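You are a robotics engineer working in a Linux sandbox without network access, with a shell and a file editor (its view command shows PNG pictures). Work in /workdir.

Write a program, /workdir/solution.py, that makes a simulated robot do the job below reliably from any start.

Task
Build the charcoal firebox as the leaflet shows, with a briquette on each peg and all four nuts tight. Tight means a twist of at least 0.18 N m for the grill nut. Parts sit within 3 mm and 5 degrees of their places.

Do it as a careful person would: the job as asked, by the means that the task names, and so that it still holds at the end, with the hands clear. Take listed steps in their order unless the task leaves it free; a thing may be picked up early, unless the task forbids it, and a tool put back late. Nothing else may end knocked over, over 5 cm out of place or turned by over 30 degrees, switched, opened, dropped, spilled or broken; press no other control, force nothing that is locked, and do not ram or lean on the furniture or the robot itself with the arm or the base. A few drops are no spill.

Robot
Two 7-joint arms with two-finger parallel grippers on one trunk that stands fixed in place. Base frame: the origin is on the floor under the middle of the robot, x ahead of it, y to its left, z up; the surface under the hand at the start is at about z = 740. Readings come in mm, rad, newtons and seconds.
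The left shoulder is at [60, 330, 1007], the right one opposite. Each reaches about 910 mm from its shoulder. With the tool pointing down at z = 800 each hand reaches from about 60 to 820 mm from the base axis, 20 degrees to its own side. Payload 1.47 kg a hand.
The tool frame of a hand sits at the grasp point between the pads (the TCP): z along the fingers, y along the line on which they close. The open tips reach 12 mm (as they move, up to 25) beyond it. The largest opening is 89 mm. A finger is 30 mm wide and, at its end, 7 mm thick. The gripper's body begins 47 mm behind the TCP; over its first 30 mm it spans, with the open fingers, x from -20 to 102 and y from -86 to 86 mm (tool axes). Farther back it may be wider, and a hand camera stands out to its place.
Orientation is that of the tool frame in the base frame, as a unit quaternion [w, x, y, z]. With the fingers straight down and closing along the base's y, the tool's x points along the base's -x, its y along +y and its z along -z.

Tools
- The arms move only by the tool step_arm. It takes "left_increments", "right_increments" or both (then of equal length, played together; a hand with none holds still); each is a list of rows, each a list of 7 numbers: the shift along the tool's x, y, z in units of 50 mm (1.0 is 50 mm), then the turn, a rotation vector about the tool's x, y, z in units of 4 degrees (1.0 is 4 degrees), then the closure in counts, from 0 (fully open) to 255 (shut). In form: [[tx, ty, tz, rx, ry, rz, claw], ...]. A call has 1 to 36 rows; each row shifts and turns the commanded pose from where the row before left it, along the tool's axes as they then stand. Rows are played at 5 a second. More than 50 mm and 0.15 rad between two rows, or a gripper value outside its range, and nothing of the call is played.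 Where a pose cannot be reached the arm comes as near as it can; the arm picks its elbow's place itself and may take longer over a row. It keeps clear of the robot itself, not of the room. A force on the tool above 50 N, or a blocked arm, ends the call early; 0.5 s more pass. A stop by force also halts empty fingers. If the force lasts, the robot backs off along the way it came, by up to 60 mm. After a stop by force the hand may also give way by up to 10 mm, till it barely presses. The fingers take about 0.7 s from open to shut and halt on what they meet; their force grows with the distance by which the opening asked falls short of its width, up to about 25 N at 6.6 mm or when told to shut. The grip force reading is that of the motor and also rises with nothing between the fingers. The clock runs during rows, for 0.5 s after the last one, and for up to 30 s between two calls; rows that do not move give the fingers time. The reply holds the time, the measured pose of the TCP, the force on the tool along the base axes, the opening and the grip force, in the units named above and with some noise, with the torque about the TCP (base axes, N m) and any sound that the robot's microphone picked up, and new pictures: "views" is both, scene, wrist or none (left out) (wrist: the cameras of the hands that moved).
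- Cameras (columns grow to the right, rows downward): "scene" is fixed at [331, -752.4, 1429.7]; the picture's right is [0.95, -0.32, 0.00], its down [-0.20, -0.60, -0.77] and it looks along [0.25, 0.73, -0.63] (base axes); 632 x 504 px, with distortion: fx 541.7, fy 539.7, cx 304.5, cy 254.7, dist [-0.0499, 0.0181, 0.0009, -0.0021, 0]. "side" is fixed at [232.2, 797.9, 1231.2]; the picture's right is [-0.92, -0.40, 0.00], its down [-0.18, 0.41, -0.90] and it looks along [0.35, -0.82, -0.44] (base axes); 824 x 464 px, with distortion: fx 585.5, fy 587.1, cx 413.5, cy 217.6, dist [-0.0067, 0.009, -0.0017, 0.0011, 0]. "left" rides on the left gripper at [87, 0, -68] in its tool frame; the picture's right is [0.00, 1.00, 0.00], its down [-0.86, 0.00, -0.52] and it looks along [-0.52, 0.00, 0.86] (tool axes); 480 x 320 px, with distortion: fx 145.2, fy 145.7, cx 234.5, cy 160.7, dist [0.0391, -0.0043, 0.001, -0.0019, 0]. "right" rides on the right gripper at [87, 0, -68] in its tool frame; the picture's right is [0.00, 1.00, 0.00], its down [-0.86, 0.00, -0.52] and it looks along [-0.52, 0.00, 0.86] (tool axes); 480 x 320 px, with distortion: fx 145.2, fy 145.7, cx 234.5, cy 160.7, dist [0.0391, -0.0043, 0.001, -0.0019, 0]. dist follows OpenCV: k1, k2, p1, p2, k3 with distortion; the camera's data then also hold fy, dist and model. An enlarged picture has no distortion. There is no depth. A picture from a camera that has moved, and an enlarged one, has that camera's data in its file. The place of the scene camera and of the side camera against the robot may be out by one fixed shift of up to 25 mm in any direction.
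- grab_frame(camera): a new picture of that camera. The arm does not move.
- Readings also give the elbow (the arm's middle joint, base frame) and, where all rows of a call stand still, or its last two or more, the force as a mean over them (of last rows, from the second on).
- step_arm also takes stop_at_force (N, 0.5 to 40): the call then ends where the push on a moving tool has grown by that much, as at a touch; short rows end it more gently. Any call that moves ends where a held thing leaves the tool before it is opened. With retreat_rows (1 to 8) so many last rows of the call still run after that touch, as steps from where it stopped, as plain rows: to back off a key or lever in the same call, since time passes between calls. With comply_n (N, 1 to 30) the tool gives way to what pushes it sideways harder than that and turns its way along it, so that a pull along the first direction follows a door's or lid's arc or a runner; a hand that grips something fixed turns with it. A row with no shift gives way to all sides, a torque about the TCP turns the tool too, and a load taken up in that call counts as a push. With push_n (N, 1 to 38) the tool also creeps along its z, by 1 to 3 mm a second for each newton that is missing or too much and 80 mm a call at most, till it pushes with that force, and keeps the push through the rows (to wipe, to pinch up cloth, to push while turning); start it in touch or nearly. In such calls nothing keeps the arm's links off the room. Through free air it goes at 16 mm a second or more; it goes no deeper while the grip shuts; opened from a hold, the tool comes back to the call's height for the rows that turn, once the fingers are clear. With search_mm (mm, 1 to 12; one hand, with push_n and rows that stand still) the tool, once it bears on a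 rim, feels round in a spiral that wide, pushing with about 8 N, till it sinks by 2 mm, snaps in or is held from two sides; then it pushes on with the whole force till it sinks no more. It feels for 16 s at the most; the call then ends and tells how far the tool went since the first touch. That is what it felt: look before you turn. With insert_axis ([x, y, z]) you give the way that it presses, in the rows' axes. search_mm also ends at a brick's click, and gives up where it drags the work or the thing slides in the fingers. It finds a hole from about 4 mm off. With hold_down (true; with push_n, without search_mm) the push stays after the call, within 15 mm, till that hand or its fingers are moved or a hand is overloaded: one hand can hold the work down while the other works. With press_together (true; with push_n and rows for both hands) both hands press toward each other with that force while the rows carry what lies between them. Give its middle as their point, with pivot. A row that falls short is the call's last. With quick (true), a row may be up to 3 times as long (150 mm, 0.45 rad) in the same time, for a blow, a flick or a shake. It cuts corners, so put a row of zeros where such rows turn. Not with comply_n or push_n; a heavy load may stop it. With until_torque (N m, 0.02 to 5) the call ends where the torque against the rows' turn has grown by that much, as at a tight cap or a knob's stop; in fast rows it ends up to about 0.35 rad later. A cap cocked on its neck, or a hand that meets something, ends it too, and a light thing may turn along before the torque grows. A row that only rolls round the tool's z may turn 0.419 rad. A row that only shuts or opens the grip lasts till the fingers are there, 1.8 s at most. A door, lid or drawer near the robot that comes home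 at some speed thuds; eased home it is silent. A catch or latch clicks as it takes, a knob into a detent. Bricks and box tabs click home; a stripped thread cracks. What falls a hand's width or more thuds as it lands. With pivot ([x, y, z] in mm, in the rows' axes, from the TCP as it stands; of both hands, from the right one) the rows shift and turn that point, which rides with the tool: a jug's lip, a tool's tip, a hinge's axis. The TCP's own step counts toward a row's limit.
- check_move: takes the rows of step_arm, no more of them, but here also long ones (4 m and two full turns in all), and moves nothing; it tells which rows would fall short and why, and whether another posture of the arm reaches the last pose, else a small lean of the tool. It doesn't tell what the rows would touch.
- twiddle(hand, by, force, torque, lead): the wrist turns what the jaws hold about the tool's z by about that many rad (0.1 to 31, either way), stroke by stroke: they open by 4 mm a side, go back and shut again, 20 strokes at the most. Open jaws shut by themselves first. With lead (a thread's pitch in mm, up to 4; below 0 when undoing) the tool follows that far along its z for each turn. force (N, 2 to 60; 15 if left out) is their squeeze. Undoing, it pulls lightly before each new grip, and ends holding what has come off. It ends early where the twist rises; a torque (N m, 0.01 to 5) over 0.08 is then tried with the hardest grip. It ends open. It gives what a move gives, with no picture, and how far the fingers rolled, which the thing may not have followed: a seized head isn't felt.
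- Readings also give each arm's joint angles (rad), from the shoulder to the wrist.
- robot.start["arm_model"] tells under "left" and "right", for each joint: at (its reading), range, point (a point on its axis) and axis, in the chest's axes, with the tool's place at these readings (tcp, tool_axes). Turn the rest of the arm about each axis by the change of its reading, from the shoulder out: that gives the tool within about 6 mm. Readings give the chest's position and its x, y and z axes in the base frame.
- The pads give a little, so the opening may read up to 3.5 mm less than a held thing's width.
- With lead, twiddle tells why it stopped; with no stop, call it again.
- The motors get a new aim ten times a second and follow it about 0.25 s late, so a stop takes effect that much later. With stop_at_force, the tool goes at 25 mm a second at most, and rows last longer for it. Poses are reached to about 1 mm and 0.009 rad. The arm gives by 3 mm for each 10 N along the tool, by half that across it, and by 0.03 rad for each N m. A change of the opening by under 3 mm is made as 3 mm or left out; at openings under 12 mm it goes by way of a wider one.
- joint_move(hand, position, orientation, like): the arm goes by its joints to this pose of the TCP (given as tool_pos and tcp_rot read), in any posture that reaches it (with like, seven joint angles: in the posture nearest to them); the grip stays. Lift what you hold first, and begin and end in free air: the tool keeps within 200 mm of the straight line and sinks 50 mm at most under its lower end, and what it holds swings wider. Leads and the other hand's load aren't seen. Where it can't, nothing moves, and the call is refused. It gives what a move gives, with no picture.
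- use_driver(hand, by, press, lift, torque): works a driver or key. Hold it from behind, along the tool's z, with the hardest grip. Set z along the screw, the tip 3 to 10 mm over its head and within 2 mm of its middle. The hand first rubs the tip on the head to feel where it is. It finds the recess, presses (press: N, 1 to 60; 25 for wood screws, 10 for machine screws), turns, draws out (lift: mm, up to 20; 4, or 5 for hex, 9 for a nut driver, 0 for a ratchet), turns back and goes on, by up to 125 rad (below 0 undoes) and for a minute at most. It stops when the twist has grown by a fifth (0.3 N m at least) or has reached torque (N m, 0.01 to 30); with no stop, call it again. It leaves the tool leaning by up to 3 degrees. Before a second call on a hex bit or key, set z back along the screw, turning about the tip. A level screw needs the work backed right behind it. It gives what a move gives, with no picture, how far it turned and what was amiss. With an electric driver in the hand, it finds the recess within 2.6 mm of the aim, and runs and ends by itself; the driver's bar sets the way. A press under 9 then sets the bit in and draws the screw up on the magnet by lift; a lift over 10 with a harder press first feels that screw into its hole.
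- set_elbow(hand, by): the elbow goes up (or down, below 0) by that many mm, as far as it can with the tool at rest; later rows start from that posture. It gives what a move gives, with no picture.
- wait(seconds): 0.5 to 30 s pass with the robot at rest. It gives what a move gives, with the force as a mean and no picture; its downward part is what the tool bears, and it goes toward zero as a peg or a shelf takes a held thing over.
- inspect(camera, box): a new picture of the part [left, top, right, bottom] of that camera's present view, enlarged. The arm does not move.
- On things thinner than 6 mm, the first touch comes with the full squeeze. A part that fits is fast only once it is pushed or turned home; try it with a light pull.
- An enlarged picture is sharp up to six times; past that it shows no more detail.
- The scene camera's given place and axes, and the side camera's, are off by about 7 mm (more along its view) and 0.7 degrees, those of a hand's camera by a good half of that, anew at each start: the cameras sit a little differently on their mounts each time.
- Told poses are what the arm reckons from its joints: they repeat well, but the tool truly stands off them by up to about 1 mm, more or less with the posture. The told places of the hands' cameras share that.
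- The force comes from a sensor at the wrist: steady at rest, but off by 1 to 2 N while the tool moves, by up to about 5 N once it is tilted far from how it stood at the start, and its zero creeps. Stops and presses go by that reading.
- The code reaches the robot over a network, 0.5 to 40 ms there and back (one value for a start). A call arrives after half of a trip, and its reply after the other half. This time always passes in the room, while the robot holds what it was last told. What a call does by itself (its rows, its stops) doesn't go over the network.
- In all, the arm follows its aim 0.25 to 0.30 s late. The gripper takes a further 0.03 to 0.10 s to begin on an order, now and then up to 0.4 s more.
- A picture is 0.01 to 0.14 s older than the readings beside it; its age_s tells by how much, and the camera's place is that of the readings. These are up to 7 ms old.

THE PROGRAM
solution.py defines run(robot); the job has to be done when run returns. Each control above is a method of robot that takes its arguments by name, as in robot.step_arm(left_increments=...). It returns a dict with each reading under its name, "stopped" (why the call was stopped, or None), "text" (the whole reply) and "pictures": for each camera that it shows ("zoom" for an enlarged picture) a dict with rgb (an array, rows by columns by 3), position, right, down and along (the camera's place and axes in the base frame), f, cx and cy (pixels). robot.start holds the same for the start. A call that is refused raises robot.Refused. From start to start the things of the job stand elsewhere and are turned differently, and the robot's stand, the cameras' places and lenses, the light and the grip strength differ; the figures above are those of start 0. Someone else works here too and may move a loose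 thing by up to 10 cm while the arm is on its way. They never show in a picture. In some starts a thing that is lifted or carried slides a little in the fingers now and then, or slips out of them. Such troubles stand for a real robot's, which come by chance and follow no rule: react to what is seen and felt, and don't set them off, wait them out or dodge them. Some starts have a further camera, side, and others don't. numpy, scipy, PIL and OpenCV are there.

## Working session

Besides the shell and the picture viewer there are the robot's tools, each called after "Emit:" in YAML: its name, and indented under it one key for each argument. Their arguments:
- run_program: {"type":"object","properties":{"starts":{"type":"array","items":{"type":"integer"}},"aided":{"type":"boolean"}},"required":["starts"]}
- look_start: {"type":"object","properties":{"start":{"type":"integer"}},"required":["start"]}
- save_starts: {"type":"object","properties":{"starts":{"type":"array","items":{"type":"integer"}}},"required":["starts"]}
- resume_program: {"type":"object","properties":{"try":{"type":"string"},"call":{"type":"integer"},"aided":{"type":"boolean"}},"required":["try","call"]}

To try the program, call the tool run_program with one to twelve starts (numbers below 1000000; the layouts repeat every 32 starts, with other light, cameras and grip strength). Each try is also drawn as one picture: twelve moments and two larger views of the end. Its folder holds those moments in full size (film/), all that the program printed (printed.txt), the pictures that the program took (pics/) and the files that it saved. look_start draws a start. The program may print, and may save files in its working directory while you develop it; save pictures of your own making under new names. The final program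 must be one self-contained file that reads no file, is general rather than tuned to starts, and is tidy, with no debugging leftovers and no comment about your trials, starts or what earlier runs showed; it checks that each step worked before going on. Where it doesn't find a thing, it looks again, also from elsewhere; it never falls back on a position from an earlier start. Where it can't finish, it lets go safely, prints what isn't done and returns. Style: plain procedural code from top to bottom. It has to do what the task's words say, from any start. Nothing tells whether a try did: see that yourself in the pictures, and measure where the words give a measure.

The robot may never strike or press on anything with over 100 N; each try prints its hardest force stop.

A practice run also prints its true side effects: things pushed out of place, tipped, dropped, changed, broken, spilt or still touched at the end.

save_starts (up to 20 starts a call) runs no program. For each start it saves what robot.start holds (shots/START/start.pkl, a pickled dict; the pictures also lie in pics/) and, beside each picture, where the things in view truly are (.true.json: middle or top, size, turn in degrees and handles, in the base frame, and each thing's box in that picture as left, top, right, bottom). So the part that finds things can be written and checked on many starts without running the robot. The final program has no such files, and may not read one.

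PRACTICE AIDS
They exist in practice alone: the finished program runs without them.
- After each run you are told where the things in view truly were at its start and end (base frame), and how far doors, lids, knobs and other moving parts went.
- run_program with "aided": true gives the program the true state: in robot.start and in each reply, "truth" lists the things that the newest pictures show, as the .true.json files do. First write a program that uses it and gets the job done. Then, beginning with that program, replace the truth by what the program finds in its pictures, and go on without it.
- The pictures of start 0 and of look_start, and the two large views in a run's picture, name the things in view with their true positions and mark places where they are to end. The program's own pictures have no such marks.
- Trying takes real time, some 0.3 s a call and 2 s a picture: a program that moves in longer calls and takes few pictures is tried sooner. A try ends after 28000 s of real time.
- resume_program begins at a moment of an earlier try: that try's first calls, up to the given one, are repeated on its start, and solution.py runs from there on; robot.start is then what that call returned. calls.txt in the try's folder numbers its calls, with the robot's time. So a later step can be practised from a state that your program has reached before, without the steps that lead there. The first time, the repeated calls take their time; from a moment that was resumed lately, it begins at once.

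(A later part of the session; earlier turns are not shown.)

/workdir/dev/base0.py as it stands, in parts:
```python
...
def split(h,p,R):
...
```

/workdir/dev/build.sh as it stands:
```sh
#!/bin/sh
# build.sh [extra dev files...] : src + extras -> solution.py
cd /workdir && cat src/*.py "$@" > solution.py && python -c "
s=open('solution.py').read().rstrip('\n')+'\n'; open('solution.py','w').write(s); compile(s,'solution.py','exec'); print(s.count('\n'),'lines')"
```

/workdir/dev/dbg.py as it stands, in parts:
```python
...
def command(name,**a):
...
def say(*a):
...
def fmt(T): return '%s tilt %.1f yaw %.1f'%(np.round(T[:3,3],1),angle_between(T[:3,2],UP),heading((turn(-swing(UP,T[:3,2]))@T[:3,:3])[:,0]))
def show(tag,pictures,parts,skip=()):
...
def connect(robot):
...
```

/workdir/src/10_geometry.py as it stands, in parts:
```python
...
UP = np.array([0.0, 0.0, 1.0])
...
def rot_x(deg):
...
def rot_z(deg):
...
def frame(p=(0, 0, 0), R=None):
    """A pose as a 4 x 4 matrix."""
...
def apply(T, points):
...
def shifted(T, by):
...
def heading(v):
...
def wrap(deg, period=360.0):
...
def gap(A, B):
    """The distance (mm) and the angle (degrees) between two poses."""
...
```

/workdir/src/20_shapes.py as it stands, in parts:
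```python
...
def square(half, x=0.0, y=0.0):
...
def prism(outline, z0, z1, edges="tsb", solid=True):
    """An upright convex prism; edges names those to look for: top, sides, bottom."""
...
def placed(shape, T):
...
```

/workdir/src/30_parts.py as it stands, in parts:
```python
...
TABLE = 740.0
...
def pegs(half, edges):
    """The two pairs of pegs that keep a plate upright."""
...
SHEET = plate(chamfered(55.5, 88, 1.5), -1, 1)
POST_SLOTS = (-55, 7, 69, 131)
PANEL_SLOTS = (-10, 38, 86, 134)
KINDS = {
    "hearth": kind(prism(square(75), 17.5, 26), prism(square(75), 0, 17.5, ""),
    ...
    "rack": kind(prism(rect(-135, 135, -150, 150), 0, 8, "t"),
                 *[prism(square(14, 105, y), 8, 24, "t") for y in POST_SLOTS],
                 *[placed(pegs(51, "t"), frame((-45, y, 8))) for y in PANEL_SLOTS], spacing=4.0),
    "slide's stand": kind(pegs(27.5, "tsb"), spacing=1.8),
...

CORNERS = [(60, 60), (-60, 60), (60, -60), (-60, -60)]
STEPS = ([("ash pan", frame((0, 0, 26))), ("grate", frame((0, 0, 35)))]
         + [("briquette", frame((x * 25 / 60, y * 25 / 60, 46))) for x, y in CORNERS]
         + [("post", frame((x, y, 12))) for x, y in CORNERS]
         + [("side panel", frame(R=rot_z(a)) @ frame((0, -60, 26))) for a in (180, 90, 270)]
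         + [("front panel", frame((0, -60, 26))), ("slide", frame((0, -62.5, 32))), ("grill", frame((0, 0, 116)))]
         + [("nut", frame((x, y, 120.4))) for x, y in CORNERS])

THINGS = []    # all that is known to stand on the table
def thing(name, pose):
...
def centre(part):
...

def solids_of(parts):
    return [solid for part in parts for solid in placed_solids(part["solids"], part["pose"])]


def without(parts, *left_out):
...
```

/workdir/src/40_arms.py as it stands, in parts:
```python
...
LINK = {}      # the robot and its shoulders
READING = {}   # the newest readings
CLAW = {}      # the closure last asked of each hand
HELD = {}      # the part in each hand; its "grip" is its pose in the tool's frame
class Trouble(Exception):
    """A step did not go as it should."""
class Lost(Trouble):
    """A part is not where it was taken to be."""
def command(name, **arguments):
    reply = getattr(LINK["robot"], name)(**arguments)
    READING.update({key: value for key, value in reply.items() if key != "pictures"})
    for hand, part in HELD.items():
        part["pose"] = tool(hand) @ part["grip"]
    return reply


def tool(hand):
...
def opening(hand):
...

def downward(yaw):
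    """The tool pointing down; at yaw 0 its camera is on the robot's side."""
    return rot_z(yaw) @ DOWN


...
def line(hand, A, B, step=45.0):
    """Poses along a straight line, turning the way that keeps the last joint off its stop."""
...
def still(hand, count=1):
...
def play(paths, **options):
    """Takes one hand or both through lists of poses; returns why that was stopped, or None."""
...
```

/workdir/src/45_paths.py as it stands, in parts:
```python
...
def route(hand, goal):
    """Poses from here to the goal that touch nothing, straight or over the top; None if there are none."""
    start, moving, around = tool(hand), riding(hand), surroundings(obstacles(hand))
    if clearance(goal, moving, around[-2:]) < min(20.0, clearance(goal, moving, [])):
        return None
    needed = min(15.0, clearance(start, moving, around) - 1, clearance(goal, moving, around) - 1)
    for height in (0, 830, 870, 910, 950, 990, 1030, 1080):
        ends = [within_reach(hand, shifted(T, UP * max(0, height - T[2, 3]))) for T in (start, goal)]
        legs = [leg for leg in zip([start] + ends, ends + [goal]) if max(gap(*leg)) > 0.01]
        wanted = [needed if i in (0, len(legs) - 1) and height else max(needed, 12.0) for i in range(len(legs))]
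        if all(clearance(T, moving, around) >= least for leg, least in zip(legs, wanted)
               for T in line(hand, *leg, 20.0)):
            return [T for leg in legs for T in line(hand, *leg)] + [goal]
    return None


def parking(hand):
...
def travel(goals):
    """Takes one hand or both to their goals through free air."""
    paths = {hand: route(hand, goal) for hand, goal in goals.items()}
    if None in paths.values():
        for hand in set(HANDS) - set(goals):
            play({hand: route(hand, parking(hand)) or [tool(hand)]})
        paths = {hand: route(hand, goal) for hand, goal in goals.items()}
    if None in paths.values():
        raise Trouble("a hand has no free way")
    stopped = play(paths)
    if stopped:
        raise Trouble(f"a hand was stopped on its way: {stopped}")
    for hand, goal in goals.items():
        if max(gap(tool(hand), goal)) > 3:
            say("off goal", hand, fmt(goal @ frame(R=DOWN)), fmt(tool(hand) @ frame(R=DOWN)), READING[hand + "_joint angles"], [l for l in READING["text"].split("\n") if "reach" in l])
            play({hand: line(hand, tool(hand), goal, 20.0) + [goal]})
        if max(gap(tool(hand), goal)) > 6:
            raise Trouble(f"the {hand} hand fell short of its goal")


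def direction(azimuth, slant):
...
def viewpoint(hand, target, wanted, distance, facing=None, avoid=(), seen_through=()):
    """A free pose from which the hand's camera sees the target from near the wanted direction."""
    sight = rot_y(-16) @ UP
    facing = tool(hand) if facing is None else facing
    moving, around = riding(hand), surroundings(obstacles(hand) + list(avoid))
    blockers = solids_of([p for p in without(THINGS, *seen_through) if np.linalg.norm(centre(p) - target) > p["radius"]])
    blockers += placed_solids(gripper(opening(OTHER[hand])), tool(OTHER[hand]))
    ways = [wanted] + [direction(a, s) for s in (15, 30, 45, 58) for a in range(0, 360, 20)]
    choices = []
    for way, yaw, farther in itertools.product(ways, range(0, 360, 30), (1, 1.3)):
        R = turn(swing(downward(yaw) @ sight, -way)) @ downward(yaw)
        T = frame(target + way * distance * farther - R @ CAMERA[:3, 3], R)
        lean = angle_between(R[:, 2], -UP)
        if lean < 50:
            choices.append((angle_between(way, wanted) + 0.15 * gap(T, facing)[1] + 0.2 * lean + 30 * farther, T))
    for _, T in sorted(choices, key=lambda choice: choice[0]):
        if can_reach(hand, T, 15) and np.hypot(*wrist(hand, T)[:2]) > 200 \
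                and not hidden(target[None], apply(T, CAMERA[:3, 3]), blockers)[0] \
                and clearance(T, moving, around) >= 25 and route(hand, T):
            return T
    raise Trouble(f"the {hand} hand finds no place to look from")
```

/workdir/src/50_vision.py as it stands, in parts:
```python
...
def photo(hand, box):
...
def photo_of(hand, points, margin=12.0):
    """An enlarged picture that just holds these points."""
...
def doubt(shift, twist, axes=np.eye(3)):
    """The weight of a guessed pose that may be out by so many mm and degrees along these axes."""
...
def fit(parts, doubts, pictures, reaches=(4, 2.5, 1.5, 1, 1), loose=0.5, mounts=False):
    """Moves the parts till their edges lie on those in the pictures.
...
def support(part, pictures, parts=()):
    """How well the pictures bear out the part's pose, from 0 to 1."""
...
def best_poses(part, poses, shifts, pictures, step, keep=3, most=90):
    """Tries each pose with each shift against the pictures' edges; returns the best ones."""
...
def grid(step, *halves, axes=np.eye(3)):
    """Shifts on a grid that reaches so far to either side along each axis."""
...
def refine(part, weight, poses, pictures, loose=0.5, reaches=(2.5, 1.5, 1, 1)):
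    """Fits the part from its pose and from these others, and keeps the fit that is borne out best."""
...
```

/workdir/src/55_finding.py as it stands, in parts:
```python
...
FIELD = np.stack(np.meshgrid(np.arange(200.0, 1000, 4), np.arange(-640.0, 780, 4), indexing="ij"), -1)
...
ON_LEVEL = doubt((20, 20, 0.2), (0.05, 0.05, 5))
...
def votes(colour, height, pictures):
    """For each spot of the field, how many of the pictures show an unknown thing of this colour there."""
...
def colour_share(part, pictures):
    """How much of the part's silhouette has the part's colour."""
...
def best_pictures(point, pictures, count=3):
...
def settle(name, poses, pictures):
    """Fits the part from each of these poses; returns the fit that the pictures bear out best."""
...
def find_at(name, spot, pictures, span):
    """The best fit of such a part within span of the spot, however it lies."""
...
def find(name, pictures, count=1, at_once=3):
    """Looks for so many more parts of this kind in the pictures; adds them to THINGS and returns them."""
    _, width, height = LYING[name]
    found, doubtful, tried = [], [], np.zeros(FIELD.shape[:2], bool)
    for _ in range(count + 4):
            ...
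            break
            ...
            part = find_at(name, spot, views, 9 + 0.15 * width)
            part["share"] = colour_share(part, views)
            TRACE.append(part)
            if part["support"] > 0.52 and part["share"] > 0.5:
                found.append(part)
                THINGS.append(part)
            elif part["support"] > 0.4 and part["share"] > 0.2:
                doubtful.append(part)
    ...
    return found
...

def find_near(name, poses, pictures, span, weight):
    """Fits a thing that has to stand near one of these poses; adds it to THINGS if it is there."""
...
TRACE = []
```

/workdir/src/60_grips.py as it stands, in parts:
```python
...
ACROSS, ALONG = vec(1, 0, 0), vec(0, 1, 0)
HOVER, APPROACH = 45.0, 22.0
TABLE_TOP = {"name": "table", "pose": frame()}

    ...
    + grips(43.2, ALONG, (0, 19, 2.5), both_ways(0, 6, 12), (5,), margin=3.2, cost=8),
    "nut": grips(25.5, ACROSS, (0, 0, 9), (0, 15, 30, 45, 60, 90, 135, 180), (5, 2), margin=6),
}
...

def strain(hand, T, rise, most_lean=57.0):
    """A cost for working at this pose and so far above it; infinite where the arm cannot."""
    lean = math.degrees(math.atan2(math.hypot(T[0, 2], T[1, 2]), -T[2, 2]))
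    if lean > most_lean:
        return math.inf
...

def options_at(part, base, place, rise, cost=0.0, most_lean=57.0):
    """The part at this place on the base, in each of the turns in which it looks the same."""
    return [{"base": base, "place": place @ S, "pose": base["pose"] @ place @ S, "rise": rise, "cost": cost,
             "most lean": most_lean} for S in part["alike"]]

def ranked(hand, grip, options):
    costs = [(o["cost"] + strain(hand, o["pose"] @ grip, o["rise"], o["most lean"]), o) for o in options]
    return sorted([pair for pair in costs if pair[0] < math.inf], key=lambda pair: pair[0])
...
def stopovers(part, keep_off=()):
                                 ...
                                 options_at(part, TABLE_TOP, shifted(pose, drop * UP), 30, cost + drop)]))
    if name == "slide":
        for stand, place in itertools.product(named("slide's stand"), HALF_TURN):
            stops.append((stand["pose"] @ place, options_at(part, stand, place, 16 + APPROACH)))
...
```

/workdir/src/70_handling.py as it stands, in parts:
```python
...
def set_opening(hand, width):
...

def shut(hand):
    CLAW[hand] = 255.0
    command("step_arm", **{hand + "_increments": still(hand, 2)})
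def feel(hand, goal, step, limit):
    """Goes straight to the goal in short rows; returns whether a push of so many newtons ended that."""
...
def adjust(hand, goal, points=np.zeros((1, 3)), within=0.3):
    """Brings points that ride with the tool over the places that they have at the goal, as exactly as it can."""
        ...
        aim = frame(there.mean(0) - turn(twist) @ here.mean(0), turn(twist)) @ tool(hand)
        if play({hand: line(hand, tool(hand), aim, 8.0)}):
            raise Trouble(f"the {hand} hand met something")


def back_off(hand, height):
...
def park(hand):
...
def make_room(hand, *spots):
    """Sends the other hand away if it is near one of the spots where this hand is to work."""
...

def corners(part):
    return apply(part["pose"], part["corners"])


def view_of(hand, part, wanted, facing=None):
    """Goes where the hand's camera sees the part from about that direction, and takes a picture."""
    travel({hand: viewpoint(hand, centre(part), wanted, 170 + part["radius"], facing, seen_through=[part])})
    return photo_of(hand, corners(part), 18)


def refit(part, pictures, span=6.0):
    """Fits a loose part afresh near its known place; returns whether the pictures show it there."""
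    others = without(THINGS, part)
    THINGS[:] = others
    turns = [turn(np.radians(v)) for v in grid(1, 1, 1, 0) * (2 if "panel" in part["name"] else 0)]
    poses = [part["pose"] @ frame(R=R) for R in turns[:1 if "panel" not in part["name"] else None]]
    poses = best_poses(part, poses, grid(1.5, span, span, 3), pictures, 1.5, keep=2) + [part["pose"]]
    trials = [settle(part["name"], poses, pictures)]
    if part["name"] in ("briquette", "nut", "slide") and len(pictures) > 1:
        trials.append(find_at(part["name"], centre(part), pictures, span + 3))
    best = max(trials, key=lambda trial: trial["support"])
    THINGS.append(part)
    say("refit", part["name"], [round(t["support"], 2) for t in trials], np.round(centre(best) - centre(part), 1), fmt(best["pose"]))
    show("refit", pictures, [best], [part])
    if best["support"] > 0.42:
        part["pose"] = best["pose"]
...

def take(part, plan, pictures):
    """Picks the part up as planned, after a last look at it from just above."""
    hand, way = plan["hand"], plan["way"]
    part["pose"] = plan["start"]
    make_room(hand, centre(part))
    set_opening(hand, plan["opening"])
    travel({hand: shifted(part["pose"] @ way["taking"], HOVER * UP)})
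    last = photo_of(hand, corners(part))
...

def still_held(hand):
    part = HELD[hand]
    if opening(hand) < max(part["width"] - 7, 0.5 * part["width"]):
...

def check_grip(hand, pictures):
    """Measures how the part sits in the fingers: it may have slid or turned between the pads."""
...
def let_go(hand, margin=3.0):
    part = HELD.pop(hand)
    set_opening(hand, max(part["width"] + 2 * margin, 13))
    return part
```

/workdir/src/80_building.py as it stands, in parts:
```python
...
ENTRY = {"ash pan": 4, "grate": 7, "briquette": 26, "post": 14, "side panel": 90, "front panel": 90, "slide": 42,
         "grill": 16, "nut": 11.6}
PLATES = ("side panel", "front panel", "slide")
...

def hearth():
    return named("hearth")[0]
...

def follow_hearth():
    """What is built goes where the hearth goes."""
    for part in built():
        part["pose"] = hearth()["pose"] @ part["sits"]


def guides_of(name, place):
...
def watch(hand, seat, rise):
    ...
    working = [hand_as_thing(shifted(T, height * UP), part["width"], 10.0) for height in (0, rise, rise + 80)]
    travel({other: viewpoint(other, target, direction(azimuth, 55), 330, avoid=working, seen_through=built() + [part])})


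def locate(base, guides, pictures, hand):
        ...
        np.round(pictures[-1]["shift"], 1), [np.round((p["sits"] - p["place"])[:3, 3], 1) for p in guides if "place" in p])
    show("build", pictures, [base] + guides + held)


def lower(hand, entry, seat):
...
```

```bash
cd /workdir; cut -c1-1100 runs/026*/log.txt | grep -v "adjust\|refine" | sed 's/left_[a-z_ ]*: [^/]*\/ //g; s/right_joint[^/]*\/ //g' | head -30; python dev/mos.py pics/a.png 2 0.8 runs/026*/v*_on.jpg runs/026*/v*_tw.jpg
```

```text
 546  739.2 refit nut [0.63, 0.62] [ 0.  -0.1 -1. ] [376.5 326.3 740.7] tilt 0.3 yaw -0.1
 546  739.2 plan nut left 0.2 37.5 [376.4 326.4 769.6] tilt 0.3 yaw 179.9 hearth [579.8  89.3 889.1] tilt 0.0 yaw 149.9
 549  743.2 last look 0.64 [0.5 0.7]
 552  746.9 feel left None [-0.1 -0.5 -0.2] [-0.6  0.   0.3]
 553  748.1 feel left None [-0.7  0.4  0.1] [-0.3  0.1  0.2]
 554  749.2 shut 25.5 25.5
 555  751.0 feel left None [-0.3 -0.1 -0.2] [-0.1  0.  -0.5]
 557  752.0 grip [ 0.3 -0.   0.5] [-0.1 -0.7  0.1]
 561  758.3 grip [ 0.2 -0.5  0.2] [0. 0. 0.]
 561  758.3 build [0.63 0.05] [0.42, 0.71, 0.68] [0.4 0.1 0.3] [array([ 0.6, -0. ,  0.1])]
 561  758.3 grip [ 0.7 -0.6 29.3] tilt 0.5 yaw -89.9
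 567  766.8 feel left stopped in row 14 (left hand): the force on the tool changed by as much as was asked; the commanded pose now lies on the row's line, as far along as the tool got [0.5 0.1 7.4] [-0.4  0.3  0.1]
 567  766.8 depth below entry -5.273378546087315 [-0.4  0.3  0.1]
 570  795.1 twiddle 5.222772751763159 [579.3  88.7 894.8] tilt 0.2 yaw 148.4 None | t: 795.1 / right_tool_pos: [603.4, -66.5, 1079.7] / right_tcp_rot: [-0.316, 0.847, 0.412, 0.111] / right_wrist_force: [0.0, -0.7, -0.4] / right_mean force: [0.04, -0.5, -0.27] / right_moment: [0.12, 0.02, 0.02] / right_gripper_width: 49.6 / right_gripper_force: 0.2 / right_elbow: [328.0, -448.0, 1062.0] / chest position: [0.1, 0.1, 1007.1] / chest axes: [[1.0, 0.0, 0.0], [0.0, 1.0, 0.0], [0.0, 0.0, 1.0]] / fingers rolled: 6.301 / strokes: 4
 573  823.6 twiddle 4.325298972369978 [579.9  89.1 893.9] tilt 0.6 yaw 147.2 None | t: 823.6 / right_tool_pos: [603.4, -66.4, 1079.7] / right_tcp_rot: [-0.316, 0.847, 0.412, 0.111] / right_wrist_force: [0.0, -0.8, -0.4] / right_mean force: [-0.03, -0.65, -0.39] / right_moment: [0.15, 0.03, 0.02] / right_gripper_width: 49.6 / right_gripper_force: 0.0 / right_elbow: [327.0, -448.1, 1063.1] / chest position: [0.1, 0.1, 1007.1] / chest axes: [[1.0, 0.0, 0.0], [0.0, 1.0, 0.0], [0.0, 0.0, 1.0]] / fingers rolled: 6.301 / strokes: 4
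 576  886.7 twiddle 1.7156945768027754 [579.9  89.7 891.3] tilt 0.4 yaw -3.3 None | t: 886.7 / right_tool_pos: [603.4, -66.4, 1079.7] / right_tcp_rot: [-0.316, 0.847, 0.412, 0.111] / right_wrist_force: [-0.4, -0.6, -1.1] / right_mean force: [-0.21, -0.71, -0.84] / right_moment: [0.18, -0.01, -0.02] / right_gripper_width: 49.6 / right_gripper_force: 0.0 / right_elbow: [327.0, -448.1, 1063.1] / chest position: [0.1, 0.1, 1007.1] / chest axes: [[1.0, 0.0, 0.0], [0.0, 1.0, 0.0], [0.0, 0.0, 1.0]] / fingers rolled: 18.326 / strokes: 7
 579  929.7 twiddle 1.719084155601422 [579.5  89.3 891.3] tilt 0.5 yaw 134.5 the twist at the wrist rose to the torque asked for | t: 929.7 / right_tool_pos: [603.4, -66.4, 1079.7] / right_tcp_rot: [-0.316, 0.847, 0.412, 0.111] / right_wrist_force: [-0.4, -0.7, -0.9] / right_mean force: [-0.35, -0.67, -0.95] / right_moment: [0.18, -0.01, -0.02] / right_gripper_width: 49.6 / right_gripper_force: 0.0 / right_elbow: [327.1, -449.1, 1063.2] / chest position: [0.1, 0.1, 1007.1] / chest axes: [[1.0, 0.0, 0.0], [0.0, 1.0, 0.0], [0.0, 0.0, 1.0]] / fingers rolled: 6.859 / strokes: 5 / stopped: the 
 585  931.9 build [0.68 0.09] [0.36, 0.57] [-0.3 -0.1  0. ] [array([ 0. , -0. ,  0.4])]
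 585  931.9 STATE nut
```

View /workdir/pics/a.png

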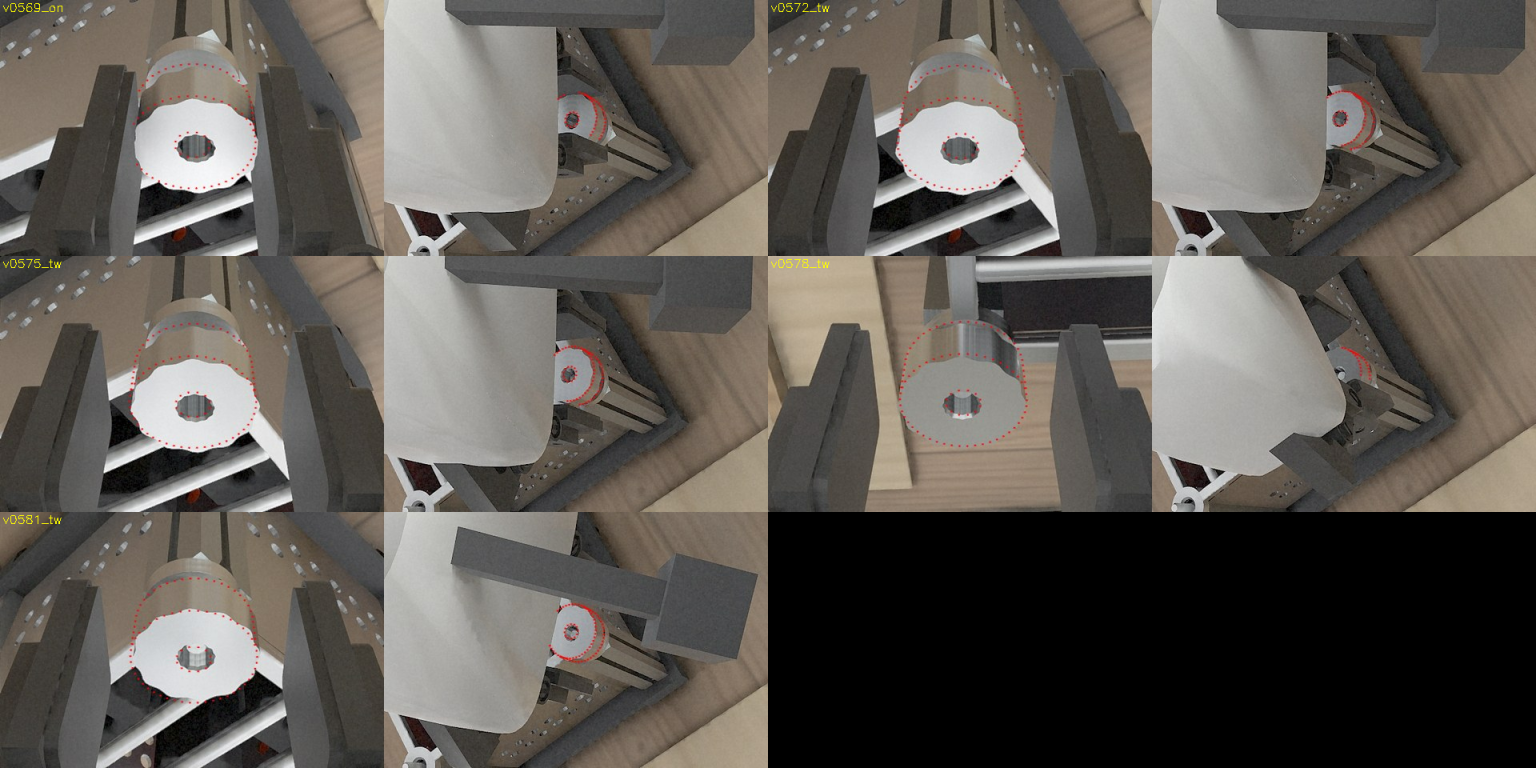

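```bash
cd /workdir; grep "929.7" runs/026*/log.txt | cut -c 600-; ls runs/026*/ | grep -v "^v0\|^case"; tail -12 runs/026*/calls.txt | cut -c1-200; ls runs/026*/film
```

```text
ist_force: [-0.4, -0.7, -0.9] / right_mean force: [-0.35, -0.67, -0.95] / right_moment: [0.18, -0.01, -0.02] / right_gripper_width: 49.6 / right_gripper_force: 0.0 / right_joint angles: [-0.576, 1.464, 2.077, 1.408, -1.061, 1.576, 0.091] / right_elbow: [327.1, -449.1, 1063.2] / chest position: [0.1, 0.1, 1007.1] / chest axes: [[1.0, 0.0, 0.0], [0.0, 1.0, 0.0], [0.0, 0.0, 1.0]] / fingers rolled: 6.859 / strokes: 5 / stopped: the 
calls.txt
film
film.png
log.txt
pics
printed.txt
solution.py
state_0585.pkl
574 823.6 s inspect
575 823.6 s inspect
576 886.7 s twiddle
577 886.7 s inspect
578 886.7 s inspect
579 929.7 s twiddle
580 929.7 s inspect
581 929.7 s inspect
582 930.7 s step_arm
583 931.9 s step_arm
584 931.9 s inspect
585 931.9 s inspect
00_593s.png
01_629s.png
02_629s.png
03_663s.png
04_700s.png
05_700s.png
06_739s.png
07_739s.png
08_795s.png
09_887s.png
10_887s.png
11_932s.png
```

View /workdir/runs/026_start26/film.png

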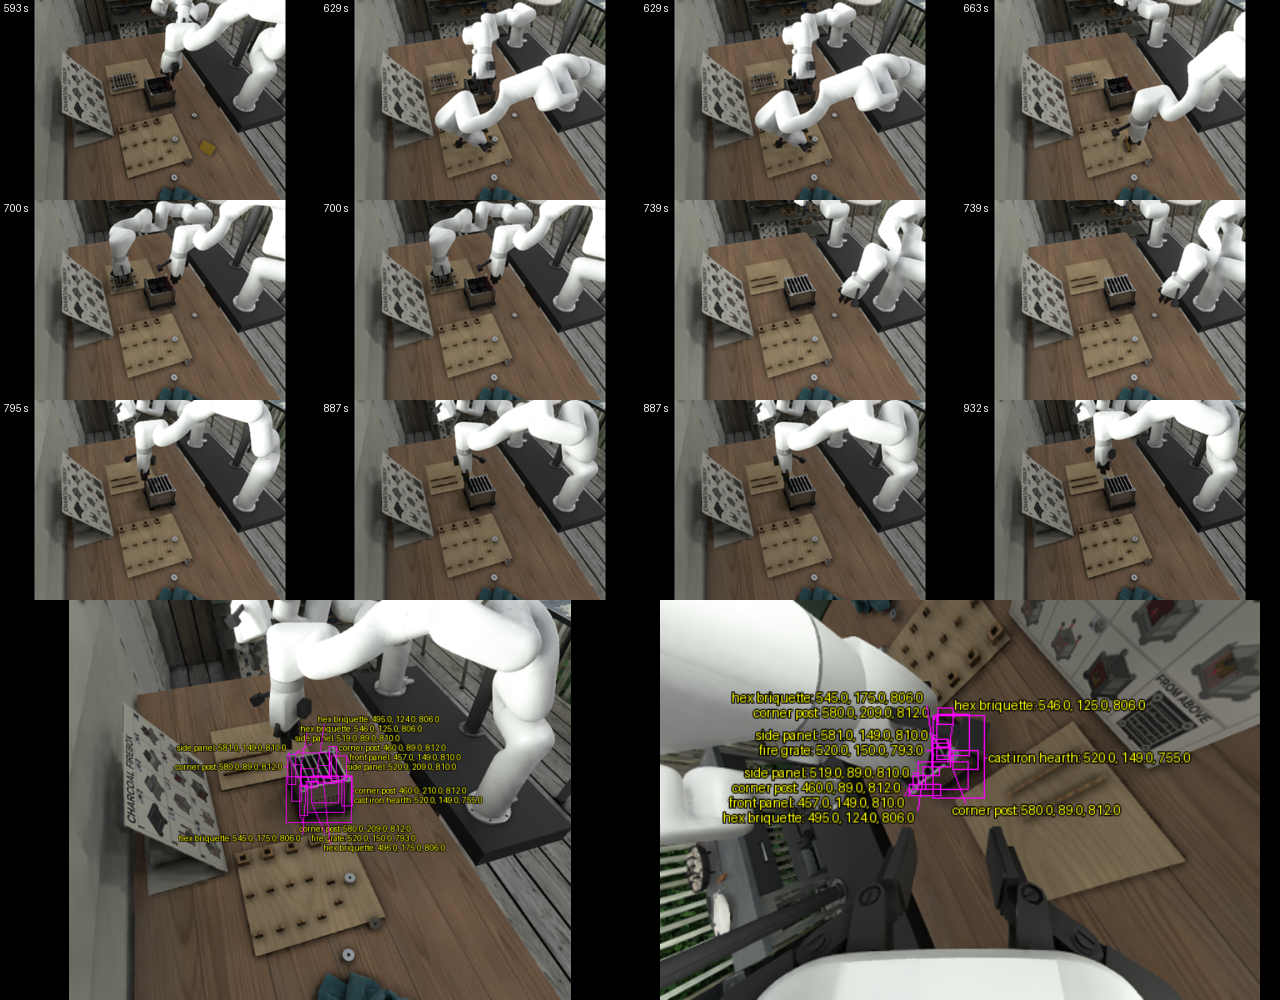

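```bash
cd /workdir
cat > dev/t11.py <<'E'
def run(robot):
    connect(robot); h='left'
    CLAW.update(left=255,right=112)
    command('step_arm',left_increments=still(h,4))
    def m(): return READING['left_moment'][2]
    y0=heading(tool(h)[:,0]); m0=m(); out=[]
    for k in range(14):
        r=command('step_arm',left_increments=[[0,0,0,0,0,0.5,255]]+still(h,2))
        out.append((round(wrap(y0-heading(tool(h)[:,0])),1),round(m()-m0,3)))
    print(out)
    set_opening(h,34)
    for tq in (0.35,0.5,0.7,1.0):
        r=command('twiddle',hand=h,by=3,lead=1.0,torque=tq)
        print(tq,r['stopped'],r['text'].split('chest axes')[1].split('\n',1)[1].replace('\n',' / '), [k for k in r if k not in robot.start])
E
dev/build.sh dev/dbg.py dev/t11.py
```

```text
1643 lines
```

Emit:
resume_program:
  try: "026_start26"
  call: 579

```text
start 26: the program ran to its end; ended at 1037 s after 20 calls; force stops 0; side effects: none; picture: runs/027_start26/film.png
truly, at the start (base frame, mm): cast iron hearth middle [520.0, 149.0, 755.0], turned -90.0 degrees; corner post middle [580.0, 305.0, 810.0], turned -90.0 degrees; corner post middle [642.0, 305.0, 810.0], turned -90.0 degrees; corner post middle [704.0, 305.0, 810.0], turned -90.0 degrees; corner post middle [766.0, 305.0, 810.0], turned -90.0 degrees; side panel middle [672.0, 455.0, 792.0], turned -90.0 degrees; side panel middle [720.0, 455.0, 792.0], turned -90.0 degrees; side panel middle [768.0, 455.0, 792.0], turned -90.0 degrees; front panel middle [621.0, 455.0, 792.0], turned -90.0 degrees; draft slide middle [398.0, 517.0, 744.0], turned -54.0 degrees; ash pan middle [537.0, -5.0, 756.0], turned -90.0 degrees; fire grate middle [537.0, -126.0, 766.0], turned -90.0 degrees; hex briquette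 middle [526.0, -208.0, 768.0], turned -143.0 degrees; hex briquette middle [686.0, -170.0, 768.0], turned 168.0 degrees; hex briquette middle [631.0, -166.0, 768.0], turned 89.0 degrees; hex briquette middle [731.0, -275.0, 760.0], turned -131.0 degrees
truly, at the end (base frame, mm): cast iron hearth middle [520.0, 149.0, 755.0], turned -90.0 degrees; corner post middle [580.0, 89.0, 812.0], turned -94.0 degrees; corner post middle [581.0, 209.0, 812.0], turned -90.0 degrees; corner post middle [460.0, 90.0, 812.0], turned -90.0 degrees; corner post middle [460.0, 210.0, 812.0], turned -91.0 degrees; side panel middle [581.0, 149.0, 810.0], turned 90.0 degrees; side panel middle [519.0, 89.0, 810.0], turned 180.0 degrees; side panel middle [520.0, 209.0, 810.0], turned -180.0 degrees; front panel middle [457.0, 149.0, 810.0], turned -90.0 degrees; draft slide middle [449.0, 150.0, 797.0], turned -90.0 degrees; fire grate middle [520.0, 150.0, 793.0], turned -90.0 degrees; hex briquette middle [546.0, 125.0, 806.0], turned -89.0 degrees; hex briquette middle [495.0, 124.0, 806.0], turned 151.0 degrees; hex briquette middle [545.0, 175.0, 806.0], turned 150.0 degrees; hex briquette middle [496.0, 175.0, 806.0], turned -150.0 degrees; top grill middle [521.0, 150.0, 858.0], turned -90.0 degrees
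[(1.6, 0.24), (3.6, 0.23), (5.6, 0.21), (7.5, 0.19), (9.9, 0.17), (11.8, 0.14), (14.0, 0.1), (15.8, 0.11), (17.8, 0.07), (19.9, 0.01), (22.0, -0.02), (23.9, 0.09), (25.8, 0.16), (27.5, 0.21)]
0.35 None fingers rolled: 3.002 / strokes: 3 []
0.5 None fingers rolled: 3.002 / strokes: 4 []
0.7 None fingers rolled: 3.002 / strokes: 3 []
1.0 None fingers rolled: 3.002 / strokes: 3 []
```

```bash
cd /workdir; cat runs/027*/printed.txt | cut -c1-700
```

```text
[(1.6, 0.24), (3.6, 0.23), (5.6, 0.21), (7.5, 0.19), (9.9, 0.17), (11.8, 0.14), (14.0, 0.1), (15.8, 0.11), (17.8, 0.07), (19.9, 0.01), (22.0, -0.02), (23.9, 0.09), (25.8, 0.16), (27.5, 0.21)]
0.35 None fingers rolled: 3.002 / strokes: 3 []
0.5 None fingers rolled: 3.002 / strokes: 4 []
0.7 None fingers rolled: 3.002 / strokes: 3 []
1.0 None fingers rolled: 3.002 / strokes: 3 []
```

```bash
cd /workdir; cat > dev/t11.py <<'E'
def run(robot):
    connect(robot); h='left'
    CLAW.update(left=156,right=112)
    def m(): return READING['left_moment'][2]
    r=command('wait',seconds=0.5); m0=m(); print('open',m0,opening(h),[k for k in r if 'left' not in k and 'right' not in k])
    box=[180,110,290,220]
    cv2.imwrite('n0.jpg',photo(h,box)['rgb'][...,::-1])
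    CLAW[h]=255
    command('step_arm',left_increments=still(h,4))
    y0=heading(tool(h)[:,0]); out=[(0,round(m()-m0,2),opening(h),READING['left_gripper_force'])]
    for k in range(22):
        r=command('step_arm',left_increments=[[0,0,0,0,0,0.75,255]]+still(h,2))
        out.append((round(wrap(y0-heading(tool(h)[:,0]))),round(m()-m0,2),opening(h)))
        if 'sound' in r['text'] or 'heard' in r['text']: print(r['text'][-200:])
    print(out)
    set_opening(h,34)
    command('step_arm',left_increments=[[0,0,0,0,0,-0.75*22/8,CLAW[h]]]*8+still(h,2))
    cv2.imwrite('n1.jpg',photo(h,box)['rgb'][...,::-1])
    for tq in (0.2,0.22,0.25,0.28):
        r=command('twiddle',hand=h,by=2,lead=1.0,torque=tq,force=60)
        print(tq,r['stopped'],r['text'].split('chest axes')[1].split('\n',1)[1].replace('\n',' / '), round(READING['t']))
E
dev/build.sh dev/dbg.py dev/t11.py
```

```text
1650 lines
```

Emit:
resume_program:
  try: "026_start26"
  call: 579

```text
start 26: the program ran to its end; ended at 1017 s after 32 calls; force stops 0; side effects: none; picture: runs/028_start26/film.png
truly, at the start (base frame, mm): cast iron hearth middle [520.0, 149.0, 755.0], turned -90.0 degrees; corner post middle [580.0, 305.0, 810.0], turned -90.0 degrees; corner post middle [642.0, 305.0, 810.0], turned -90.0 degrees; corner post middle [704.0, 305.0, 810.0], turned -90.0 degrees; corner post middle [766.0, 305.0, 810.0], turned -90.0 degrees; side panel middle [672.0, 455.0, 792.0], turned -90.0 degrees; side panel middle [720.0, 455.0, 792.0], turned -90.0 degrees; side panel middle [768.0, 455.0, 792.0], turned -90.0 degrees; front panel middle [621.0, 455.0, 792.0], turned -90.0 degrees; draft slide middle [398.0, 517.0, 744.0], turned -54.0 degrees; ash pan middle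 [537.0, -5.0, 756.0], turned -90.0 degrees; fire grate middle [537.0, -126.0, 766.0], turned -90.0 degrees; hex briquette middle [526.0, -208.0, 768.0], turned -143.0 degrees; hex briquette middle [686.0, -170.0, 768.0], turned 168.0 degrees; hex briquette middle [631.0, -166.0, 768.0], turned 89.0 degrees; hex briquette middle [731.0, -275.0, 760.0], turned -131.0 degrees
truly, at the end (base frame, mm): cast iron hearth middle [520.0, 149.0, 755.0], turned -90.0 degrees; corner post middle [580.0, 89.0, 812.0], turned -94.0 degrees; corner post middle [581.0, 209.0, 812.0], turned -90.0 degrees; corner post middle [460.0, 89.0, 812.0], turned -89.0 degrees; corner post middle [460.0, 210.0, 812.0], turned -90.0 degrees; side panel middle [581.0, 149.0, 810.0], turned 90.0 degrees; side panel middle [519.0, 89.0, 810.0], turned 180.0 degrees; side panel middle [520.0, 210.0, 810.0], turned -180.0 degrees; front panel middle [457.0, 149.0, 810.0], turned -90.0 degrees; ash pan middle [521.0, 149.0, 774.0], turned -90.0 degrees; fire grate middle [520.0, 150.0, 793.0], turned -90.0 degrees; hex briquette middle [546.0, 125.0, 806.0], turned -89.0 degrees; hex briquette middle [495.0, 124.0, 806.0], turned 151.0 degrees; hex briquette middle [545.0, 175.0, 806.0], turned 150.0 degrees; hex briquette middle [496.0, 175.0, 806.0], turned -150.0 degrees; top grill middle [520.0, 149.0, 858.0], turned -90.0 degrees
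open 0.0 38.9 ['stopped', 'text', 't', 'chest position', 'chest axes', 'pictures']
[(0, 0.05, 25.5, 27.6), (3, 0.26, 25.5), (5, 0.2, 25.9), (9, 0.18, 25.9), (12, 0.14, 25.9), (15, 0.11, 25.9), (18, 0.07, 25.5), (21, 0.0, 25.5), (24, 0.08, 25.2), (27, 0.2, 25.2), (29, 0.26, 25.2), (32, 0.24, 25.5), (36, 0.2, 25.5), (39, 0.19, 25.9), (42, 0.15, 25.9), (45, 0.1, 25.9), (48, 0.08, 25.5), (51, 0.04, 25.5), (54, 0.07, 25.2), (57, 0.14, 25.2), (60, 0.25, 25.2), (63, 0.23, 25.5), (66, 0.22, 25.5)]
0.2 the twist at the wrist rose to the torque asked for fingers rolled: 0.017 / strokes: 2 / stopped: the twist at the wrist rose to the torque asked for 974
0.22 the twist at the wrist rose to the torque asked for fingers rolled: 0.384 / strokes: 2 / stopped: the twist at the wrist rose to the torque asked for 988
0.25 the twist at the wrist rose to the torque asked for fingers rolled: 0.017 / strokes: 2 / stopped: the twist at the wrist rose to the torque asked for 1002
0.28 the twist at the wrist rose to the torque asked for fingers rolled: 0.82 / strokes: 2 / stopped: the twist at the wrist rose to the torque asked for 1017
```

```bash
cd /workdir; python dev/mos.py pics/a.png 2 1 runs/028*/n0.jpg runs/028*/n1.jpg
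```

```text
(no output)
```

View /workdir/pics/a.png

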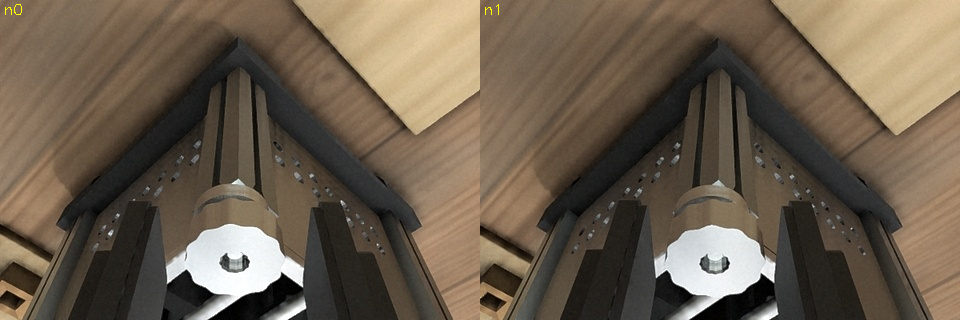

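```bash
cd /workdir
python - <<'E'
def sub(f,a,b):
    s=open(f).read(); assert a in s,(f,a); open(f,'w').write(s.replace(a,b,1))
def cut(f,a,b,new):
    s=open(f).read(); i=s.index(a); j=s.index(b,i) if b else len(s); open(f,'w').write(s[:i]+new+s[j:])
f='src/30_parts.py'
sub(f,'CORNERS = [','THREAD = 6.0   # how far a nut that is set on its stud has to be screwed down\nCORNERS = [')
sub(f,'frame((x, y, 120.4))','frame((x, y, 120.4 + THREAD))')
sub(f,'''POST_SLOTS = (-55, 7, 69, 131)
PANEL_SLOTS = (-10, 38, 86, 134)
''','''POST_SLOTS = [frame((105, y, 10)) for y in (-55, 7, 69, 131)]
PANEL_SLOTS = [frame((-45, y, 8)) for y in (-10, 38, 86, 134)]
SLOTS = {"post": POST_SLOTS, "front panel": PANEL_SLOTS[:1], "side panel": PANEL_SLOTS[1:]}
''')
sub(f,'*[prism(square(14, 105, y), 8, 24, "t") for y in POST_SLOTS]','*[placed(prism(square(14), -2, 14, "t"), slot) for slot in POST_SLOTS]')
sub(f,'*[placed(pegs(51, "t"), frame((-45, y, 8))) for y in PANEL_SLOTS]','*[placed(pegs(51, "t"), slot) for slot in PANEL_SLOTS]')
sub(f,'''def solids_of(parts):''','''def corners(part):
    return apply(part["pose"], part["corners"])


def named(name):
    return [part for part in THINGS if part["name"] == name]


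def hearth():
    return named("hearth")[0]


def built():
    return [part for part in THINGS if "place" in part]


def loose(*names):
    return [part for part in THINGS if part["name"] in names and "place" not in part]


def forget(part):
    THINGS[:] = without(THINGS, part)


def solids_of(parts):''')
f='src/40_arms.py'
sub(f,'''    reply = getattr(LINK["robot"], name)(**arguments)
''','''    try:
        reply = getattr(LINK["robot"], name)(**arguments)
    except LINK["robot"].Refused as refusal:
        raise Trouble(f"a call was refused: {refusal}") from None
''')
sub(f,'''def downward(yaw):''','''def holding(hand):
    width = HELD[hand]["width"]
    return opening(hand) > max(width - 7, 0.45 * width)


def check_load(hand):
    if hand in HELD and not holding(hand):
        raise Lost(f"the {HELD.pop(hand)['name']} slipped out of the fingers")


def downward(yaw):''')
f='src/45_paths.py'
sub(f,'''    stopped = play(paths)
    if stopped:
''','''    stopped = play(paths)
    for hand in goals:
        check_load(hand)
    if stopped:
''')
sub(f,'''from near the wanted direction."""''','''from near the wanted direction, or None."""''')
sub(f,'''    raise Trouble(f"the {hand} hand finds no place to look from")
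''','''    return None
''')
f='src/50_vision.py'
s=open(f).read().replace('loose','astray'); open(f,'w').write(s)
f='src/55_finding.py'
sub(f,'''            part["share"] = colour_share(part, views)
            TRACE.append(part)
            if part["support"] > 0.52 and part["share"] > 0.5:''','''            share = colour_share(part, views)
            say("find", name, round(part["support"], 2), round(share, 2), fmt(part["pose"]))
            if part["support"] > 0.52 and share > 0.5:''')
sub(f,'part["share"] > 0.2','share > 0.2')
cut(f,'def find_near(',None,'''def find_near(name, poses, pictures, span, weight, least):
    """Fits a thing that has to stand near one of these poses; adds it to THINGS if it is there."""
    part = thing(name, poses[0])
    views = best_pictures(centre(part), pictures, 4)
    step = max(2.0, span / 14)
    part["pose"] = best_poses(part, poses, grid(step, span, span, 0), views, step, keep=1)[0]
    fit([part], [weight], views, (3, 2, 1.5, 1, 1) if span else (1.5, 1))
    say("near", name, round(support(part, views), 2), fmt(part["pose"]))
    found = [part] if support(part, views) > least else []
    THINGS.extend(found)
    return found


def facing_robot(part):
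    """The part's pose set level on the table, with its front to the robot."""
    yaw = wrap(heading(part["pose"][:, 0]) + 90, 90 if part["name"] == "hearth" else 180) - 90
    return frame((*part["pose"][:2, 3], TABLE), rot_z(yaw))


def find_rack(pictures):
    """The rack, known by the red panel in it."""
    red = cv2.GaussianBlur(votes("red", TABLE + 45, pictures), (0, 0), 6)
    guess = frame((*FIELD[np.unravel_index(red.argmax(), red.shape)], TABLE), rot_z(-90)) @ frame((45, 10, 0))
    guesses = [guess @ frame(R=rot_z(a)) for a in np.arange(-6, 6.1, 1.5)]
    for rack in find_near("rack", guesses, pictures, 56.0, ON_LEVEL, 0.25):
        THINGS.append(thing("slide's stand", rack["pose"] @ frame((-45, -58, 8))))


def find_board(pictures):
    """The grill and the board that it lies on."""
    for grill in find("grill", pictures):
        guesses = [facing_robot(grill) @ frame((55, -60, 0), rot_z(a)) for a in range(-7, 8)]
        find_near("board", guesses, pictures, 20.0, ON_LEVEL, 0.25)


def free_slots(name, part=None):
    """The rack's slots for parts of this kind in which no other is known to stand."""
    return [(rack, slot) for rack in named("rack") for slot in SLOTS.get(name, [])
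            if all(gap(rack["pose"] @ slot, other["pose"])[0] > 20 for other in without(loose(name), part))]


def find_parts(name, pictures):
    """Looks for the parts of this kind that are missing; returns those that it finds."""
    found = []
    for rack, slot in free_slots(name):
        leans = [rack["pose"] @ slot @ frame(R=rot_x(a)) for a in (0, -2, 2)]
        found += find_near(name, leans, pictures, 0, doubt(0.5, 0.5), 0.3)
    missing = sum(step == name for step, _ in STEPS) - len(named(name))
    return found + (find(name, pictures, missing) if missing > 0 else [])


''')
f='src/60_grips.py'
sub(f,'def options_at(part, base, place, rise, cost=0.0, most_lean=57.0):','def options_at(part, base, place, rise, cost=0.0):')
sub(f,'''"rise": rise, "cost": cost,
             "most lean": most_lean} for S in part["alike"]]''','''"rise": rise, "cost": cost}
            for S in part["alike"]]''')
sub(f,', o["rise"], o["most lean"])',', o["rise"])')
sub(f,'def strain(hand, T, rise, most_lean=57.0):','def strain(hand, T, rise):')
sub(f,'lean > most_lean','lean > MOST_LEAN')
sub(f,'HOVER, APPROACH = 45.0, 22.0\n','HOVER, APPROACH, MOST_LEAN = 45.0, 22.0, 57.0\n')
sub(f,'(0, 15, 30, 45, 60, 90, 135, 180), (5, 2), margin=6)','(0, 20, 40, 50, 65, 90, 135, 180), (5, 2), margin=6)')
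sub(f,'''    if name == "slide":
''','''    for rack, slot in free_slots(name, part):
        stops.append((rack["pose"] @ slot, options_at(part, rack, slot, 15 + APPROACH)))
    if name == "slide":
''')
f='src/70_handling.py'
sub(f,'''def corners(part):
    return apply(part["pose"], part["corners"])


''','')
sub(f,'''        if play({hand: line(hand, tool(hand), aim, 8.0)}):
''','''        if play({hand: line(hand, tool(hand), aim, 8.0)}):
            check_load(hand)
''')
cut(f,'def view_of(','def take(','''def views_of(hand, part, directions, distance, facing=None):
    """Pictures of the part by the hand's camera, from as near to each of these directions as it gets."""
    make_room(hand, centre(part))
    pictures = []
    for wanted in directions:
        pose = viewpoint(hand, centre(part), wanted, distance, facing, seen_through=[part])
        if pose is not None:
            travel({hand: pose})
            pictures.append(photo_of(hand, corners(part), 22))
    if not pictures:
        raise Trouble(f"the {hand} hand finds no place to see the {part['name']} from")
    return pictures


def refit(part, pictures):
    """Fits a loose part afresh near its known place; returns whether the pictures show it there."""
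    forget(part)
    leans = (0, -2, 2) if "panel" in part["name"] else (0,)
    poses = best_poses(part, [part["pose"] @ frame(R=rot_x(a)) for a in leans], grid(1.5, 6, 6, 3), pictures, 1.5, 2)
    trials = [settle(part["name"], poses + [part["pose"]], pictures)]
    if part["name"] in ("briquette", "nut", "slide"):
        trials.append(find_at(part["name"], centre(part), pictures, 12))
    best = max(trials, key=lambda trial: trial["support"])
    THINGS.append(part)
    say("refit", part["name"], [round(t["support"], 2) for t in trials], np.round(centre(best) - centre(part), 1), fmt(best["pose"]))
    show("refit", pictures, [best], [part])
    if best["support"] > 0.42:
        part["pose"] = best["pose"]
    return best["support"] > 0.42


def examine(hand, part, facing):
    """Looks at a loose part closely from two sides; returns the pictures."""
    toward_arm = heading(LINK[hand] - centre(part))
    sides = [direction(toward_arm + 70, 25), direction(toward_arm - 70, 25)]
    if part["name"] == "slide":
        edge = heading(part["pose"][:3, 0])
        sides = [direction(edge + 90, 45), direction(edge - 90, 45)]
    pictures = views_of(hand, part, sides, 170 + part["radius"], facing)
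    if not refit(part, pictures):
        raise Lost(f"the {part['name']} is not where it was")
    return pictures


def reach_for(hand, part, grip, pictures=()):
    """Brings the open fingers round the part, after a last look at it from just above."""
    make_room(hand, centre(part))
    travel({hand: shifted(part["pose"] @ grip, HOVER * UP)})
    last = photo_of(hand, corners(part))
    before = part["pose"]
    pictures = [p for p in pictures if p["hand"] == hand] + [last]
    refine(part, doubt(1.5, 1.5 if len(pictures) > 1 else 0.2),
           best_poses(part, [part["pose"]], grid(1.0, 4, 4, 2), [last], 1.0), pictures,
           [1.0] * (len(pictures) - 1) + [0.1])
    say("last look", round(support(part, [last]), 2), np.round(gap(part["pose"], before), 1))
    show("last", [last], [part])
    if support(part, [last]) < 0.33:
        raise Lost(f"the {part['name']} is not under the hand")
    grasp = part["pose"] @ grip
    adjust(hand, shifted(grasp, (HOVER - 10) * UP), within=0.7)
    if feel(hand, shifted(grasp, 5 * UP), 5.0, 7) or feel(hand, grasp, 1.7, 7):
        back_off(hand, HOVER)
        raise Trouble(f"the fingers met something on their way down to the {part['name']}")


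''')
cut(f,'def take(','    shut(hand)\n    say','''def take(part, plan, pictures):
    """Picks the part up as planned."""
    hand, way = plan["hand"], plan["way"]
    part["pose"] = plan["start"]
    set_opening(hand, plan["opening"])
    reach_for(hand, part, way["taking"], pictures)
''')
cut(f,'def still_held(','def check_grip(','')
sub(f,'    still_held(hand)\n','    check_load(hand)\n')
sub(f,'''    set_opening(hand, max(part["width"] + 2 * margin, 13))
    return part
''','''    set_opening(hand, max(part["width"] + 2 * margin, 13))
    back_off(hand, HOVER)
''')
f='src/80_building.py'
sub(f,'"nut": 11.6}','"nut": 11.6 - THREAD}')
cut(f,'def hearth():','def follow_hearth','')
sub(f,'''    travel({other: viewpoint(other, target, direction(azimuth, 55), 330, avoid=working, seen_through=built() + [part])})
''','''    pose = viewpoint(other, target, direction(azimuth, 55), 330, avoid=working, seen_through=built() + [part])
    try:
        travel({other: parking(other) if pose is None else pose})
    except Trouble as trouble:
        say("watch", trouble)
        park(other)
''')
s=open(f).read().replace('loose','astray'); open(f,'w').write(s)
sub(f,'''    follow_hearth()
    for part in guides:
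        refine(''','''    follow_hearth()
    if base is hearth() and support(firebox(), pictures, [base] + built()) < 0.27:
        say("hearth lost", support(firebox(), pictures, [base] + built())); show("lost", pictures, [base] + built())
        return False
    for part in guides:
        refine(''')
sub(f,'''    show("build", pictures, [base] + guides + held)
''','''    show("build", pictures, [base] + guides + held)
    return True
''')
E
grep -n "def support" -A12 src/50_vision.py | head -5; grep -n "def blockers_of" -A4 src/50_vision.py
```

```text
171:def support(part, pictures, parts=()):
172-    """How well the pictures bear out the part's pose, from 0 to 1."""
173-    worths = [np.zeros(10)]
174-    for picture in pictures:
175-        edges = visible_edges(part, picture, blockers_of(part, picture, parts))
79:def blockers_of(part, picture, parts=()):
80-    others = in_the_way(camera(picture)[:3, 3], part, without(THINGS, part, *parts) + without(parts, part))
81-    return picture["hands"] + solids_of(others)
82-
83-
```

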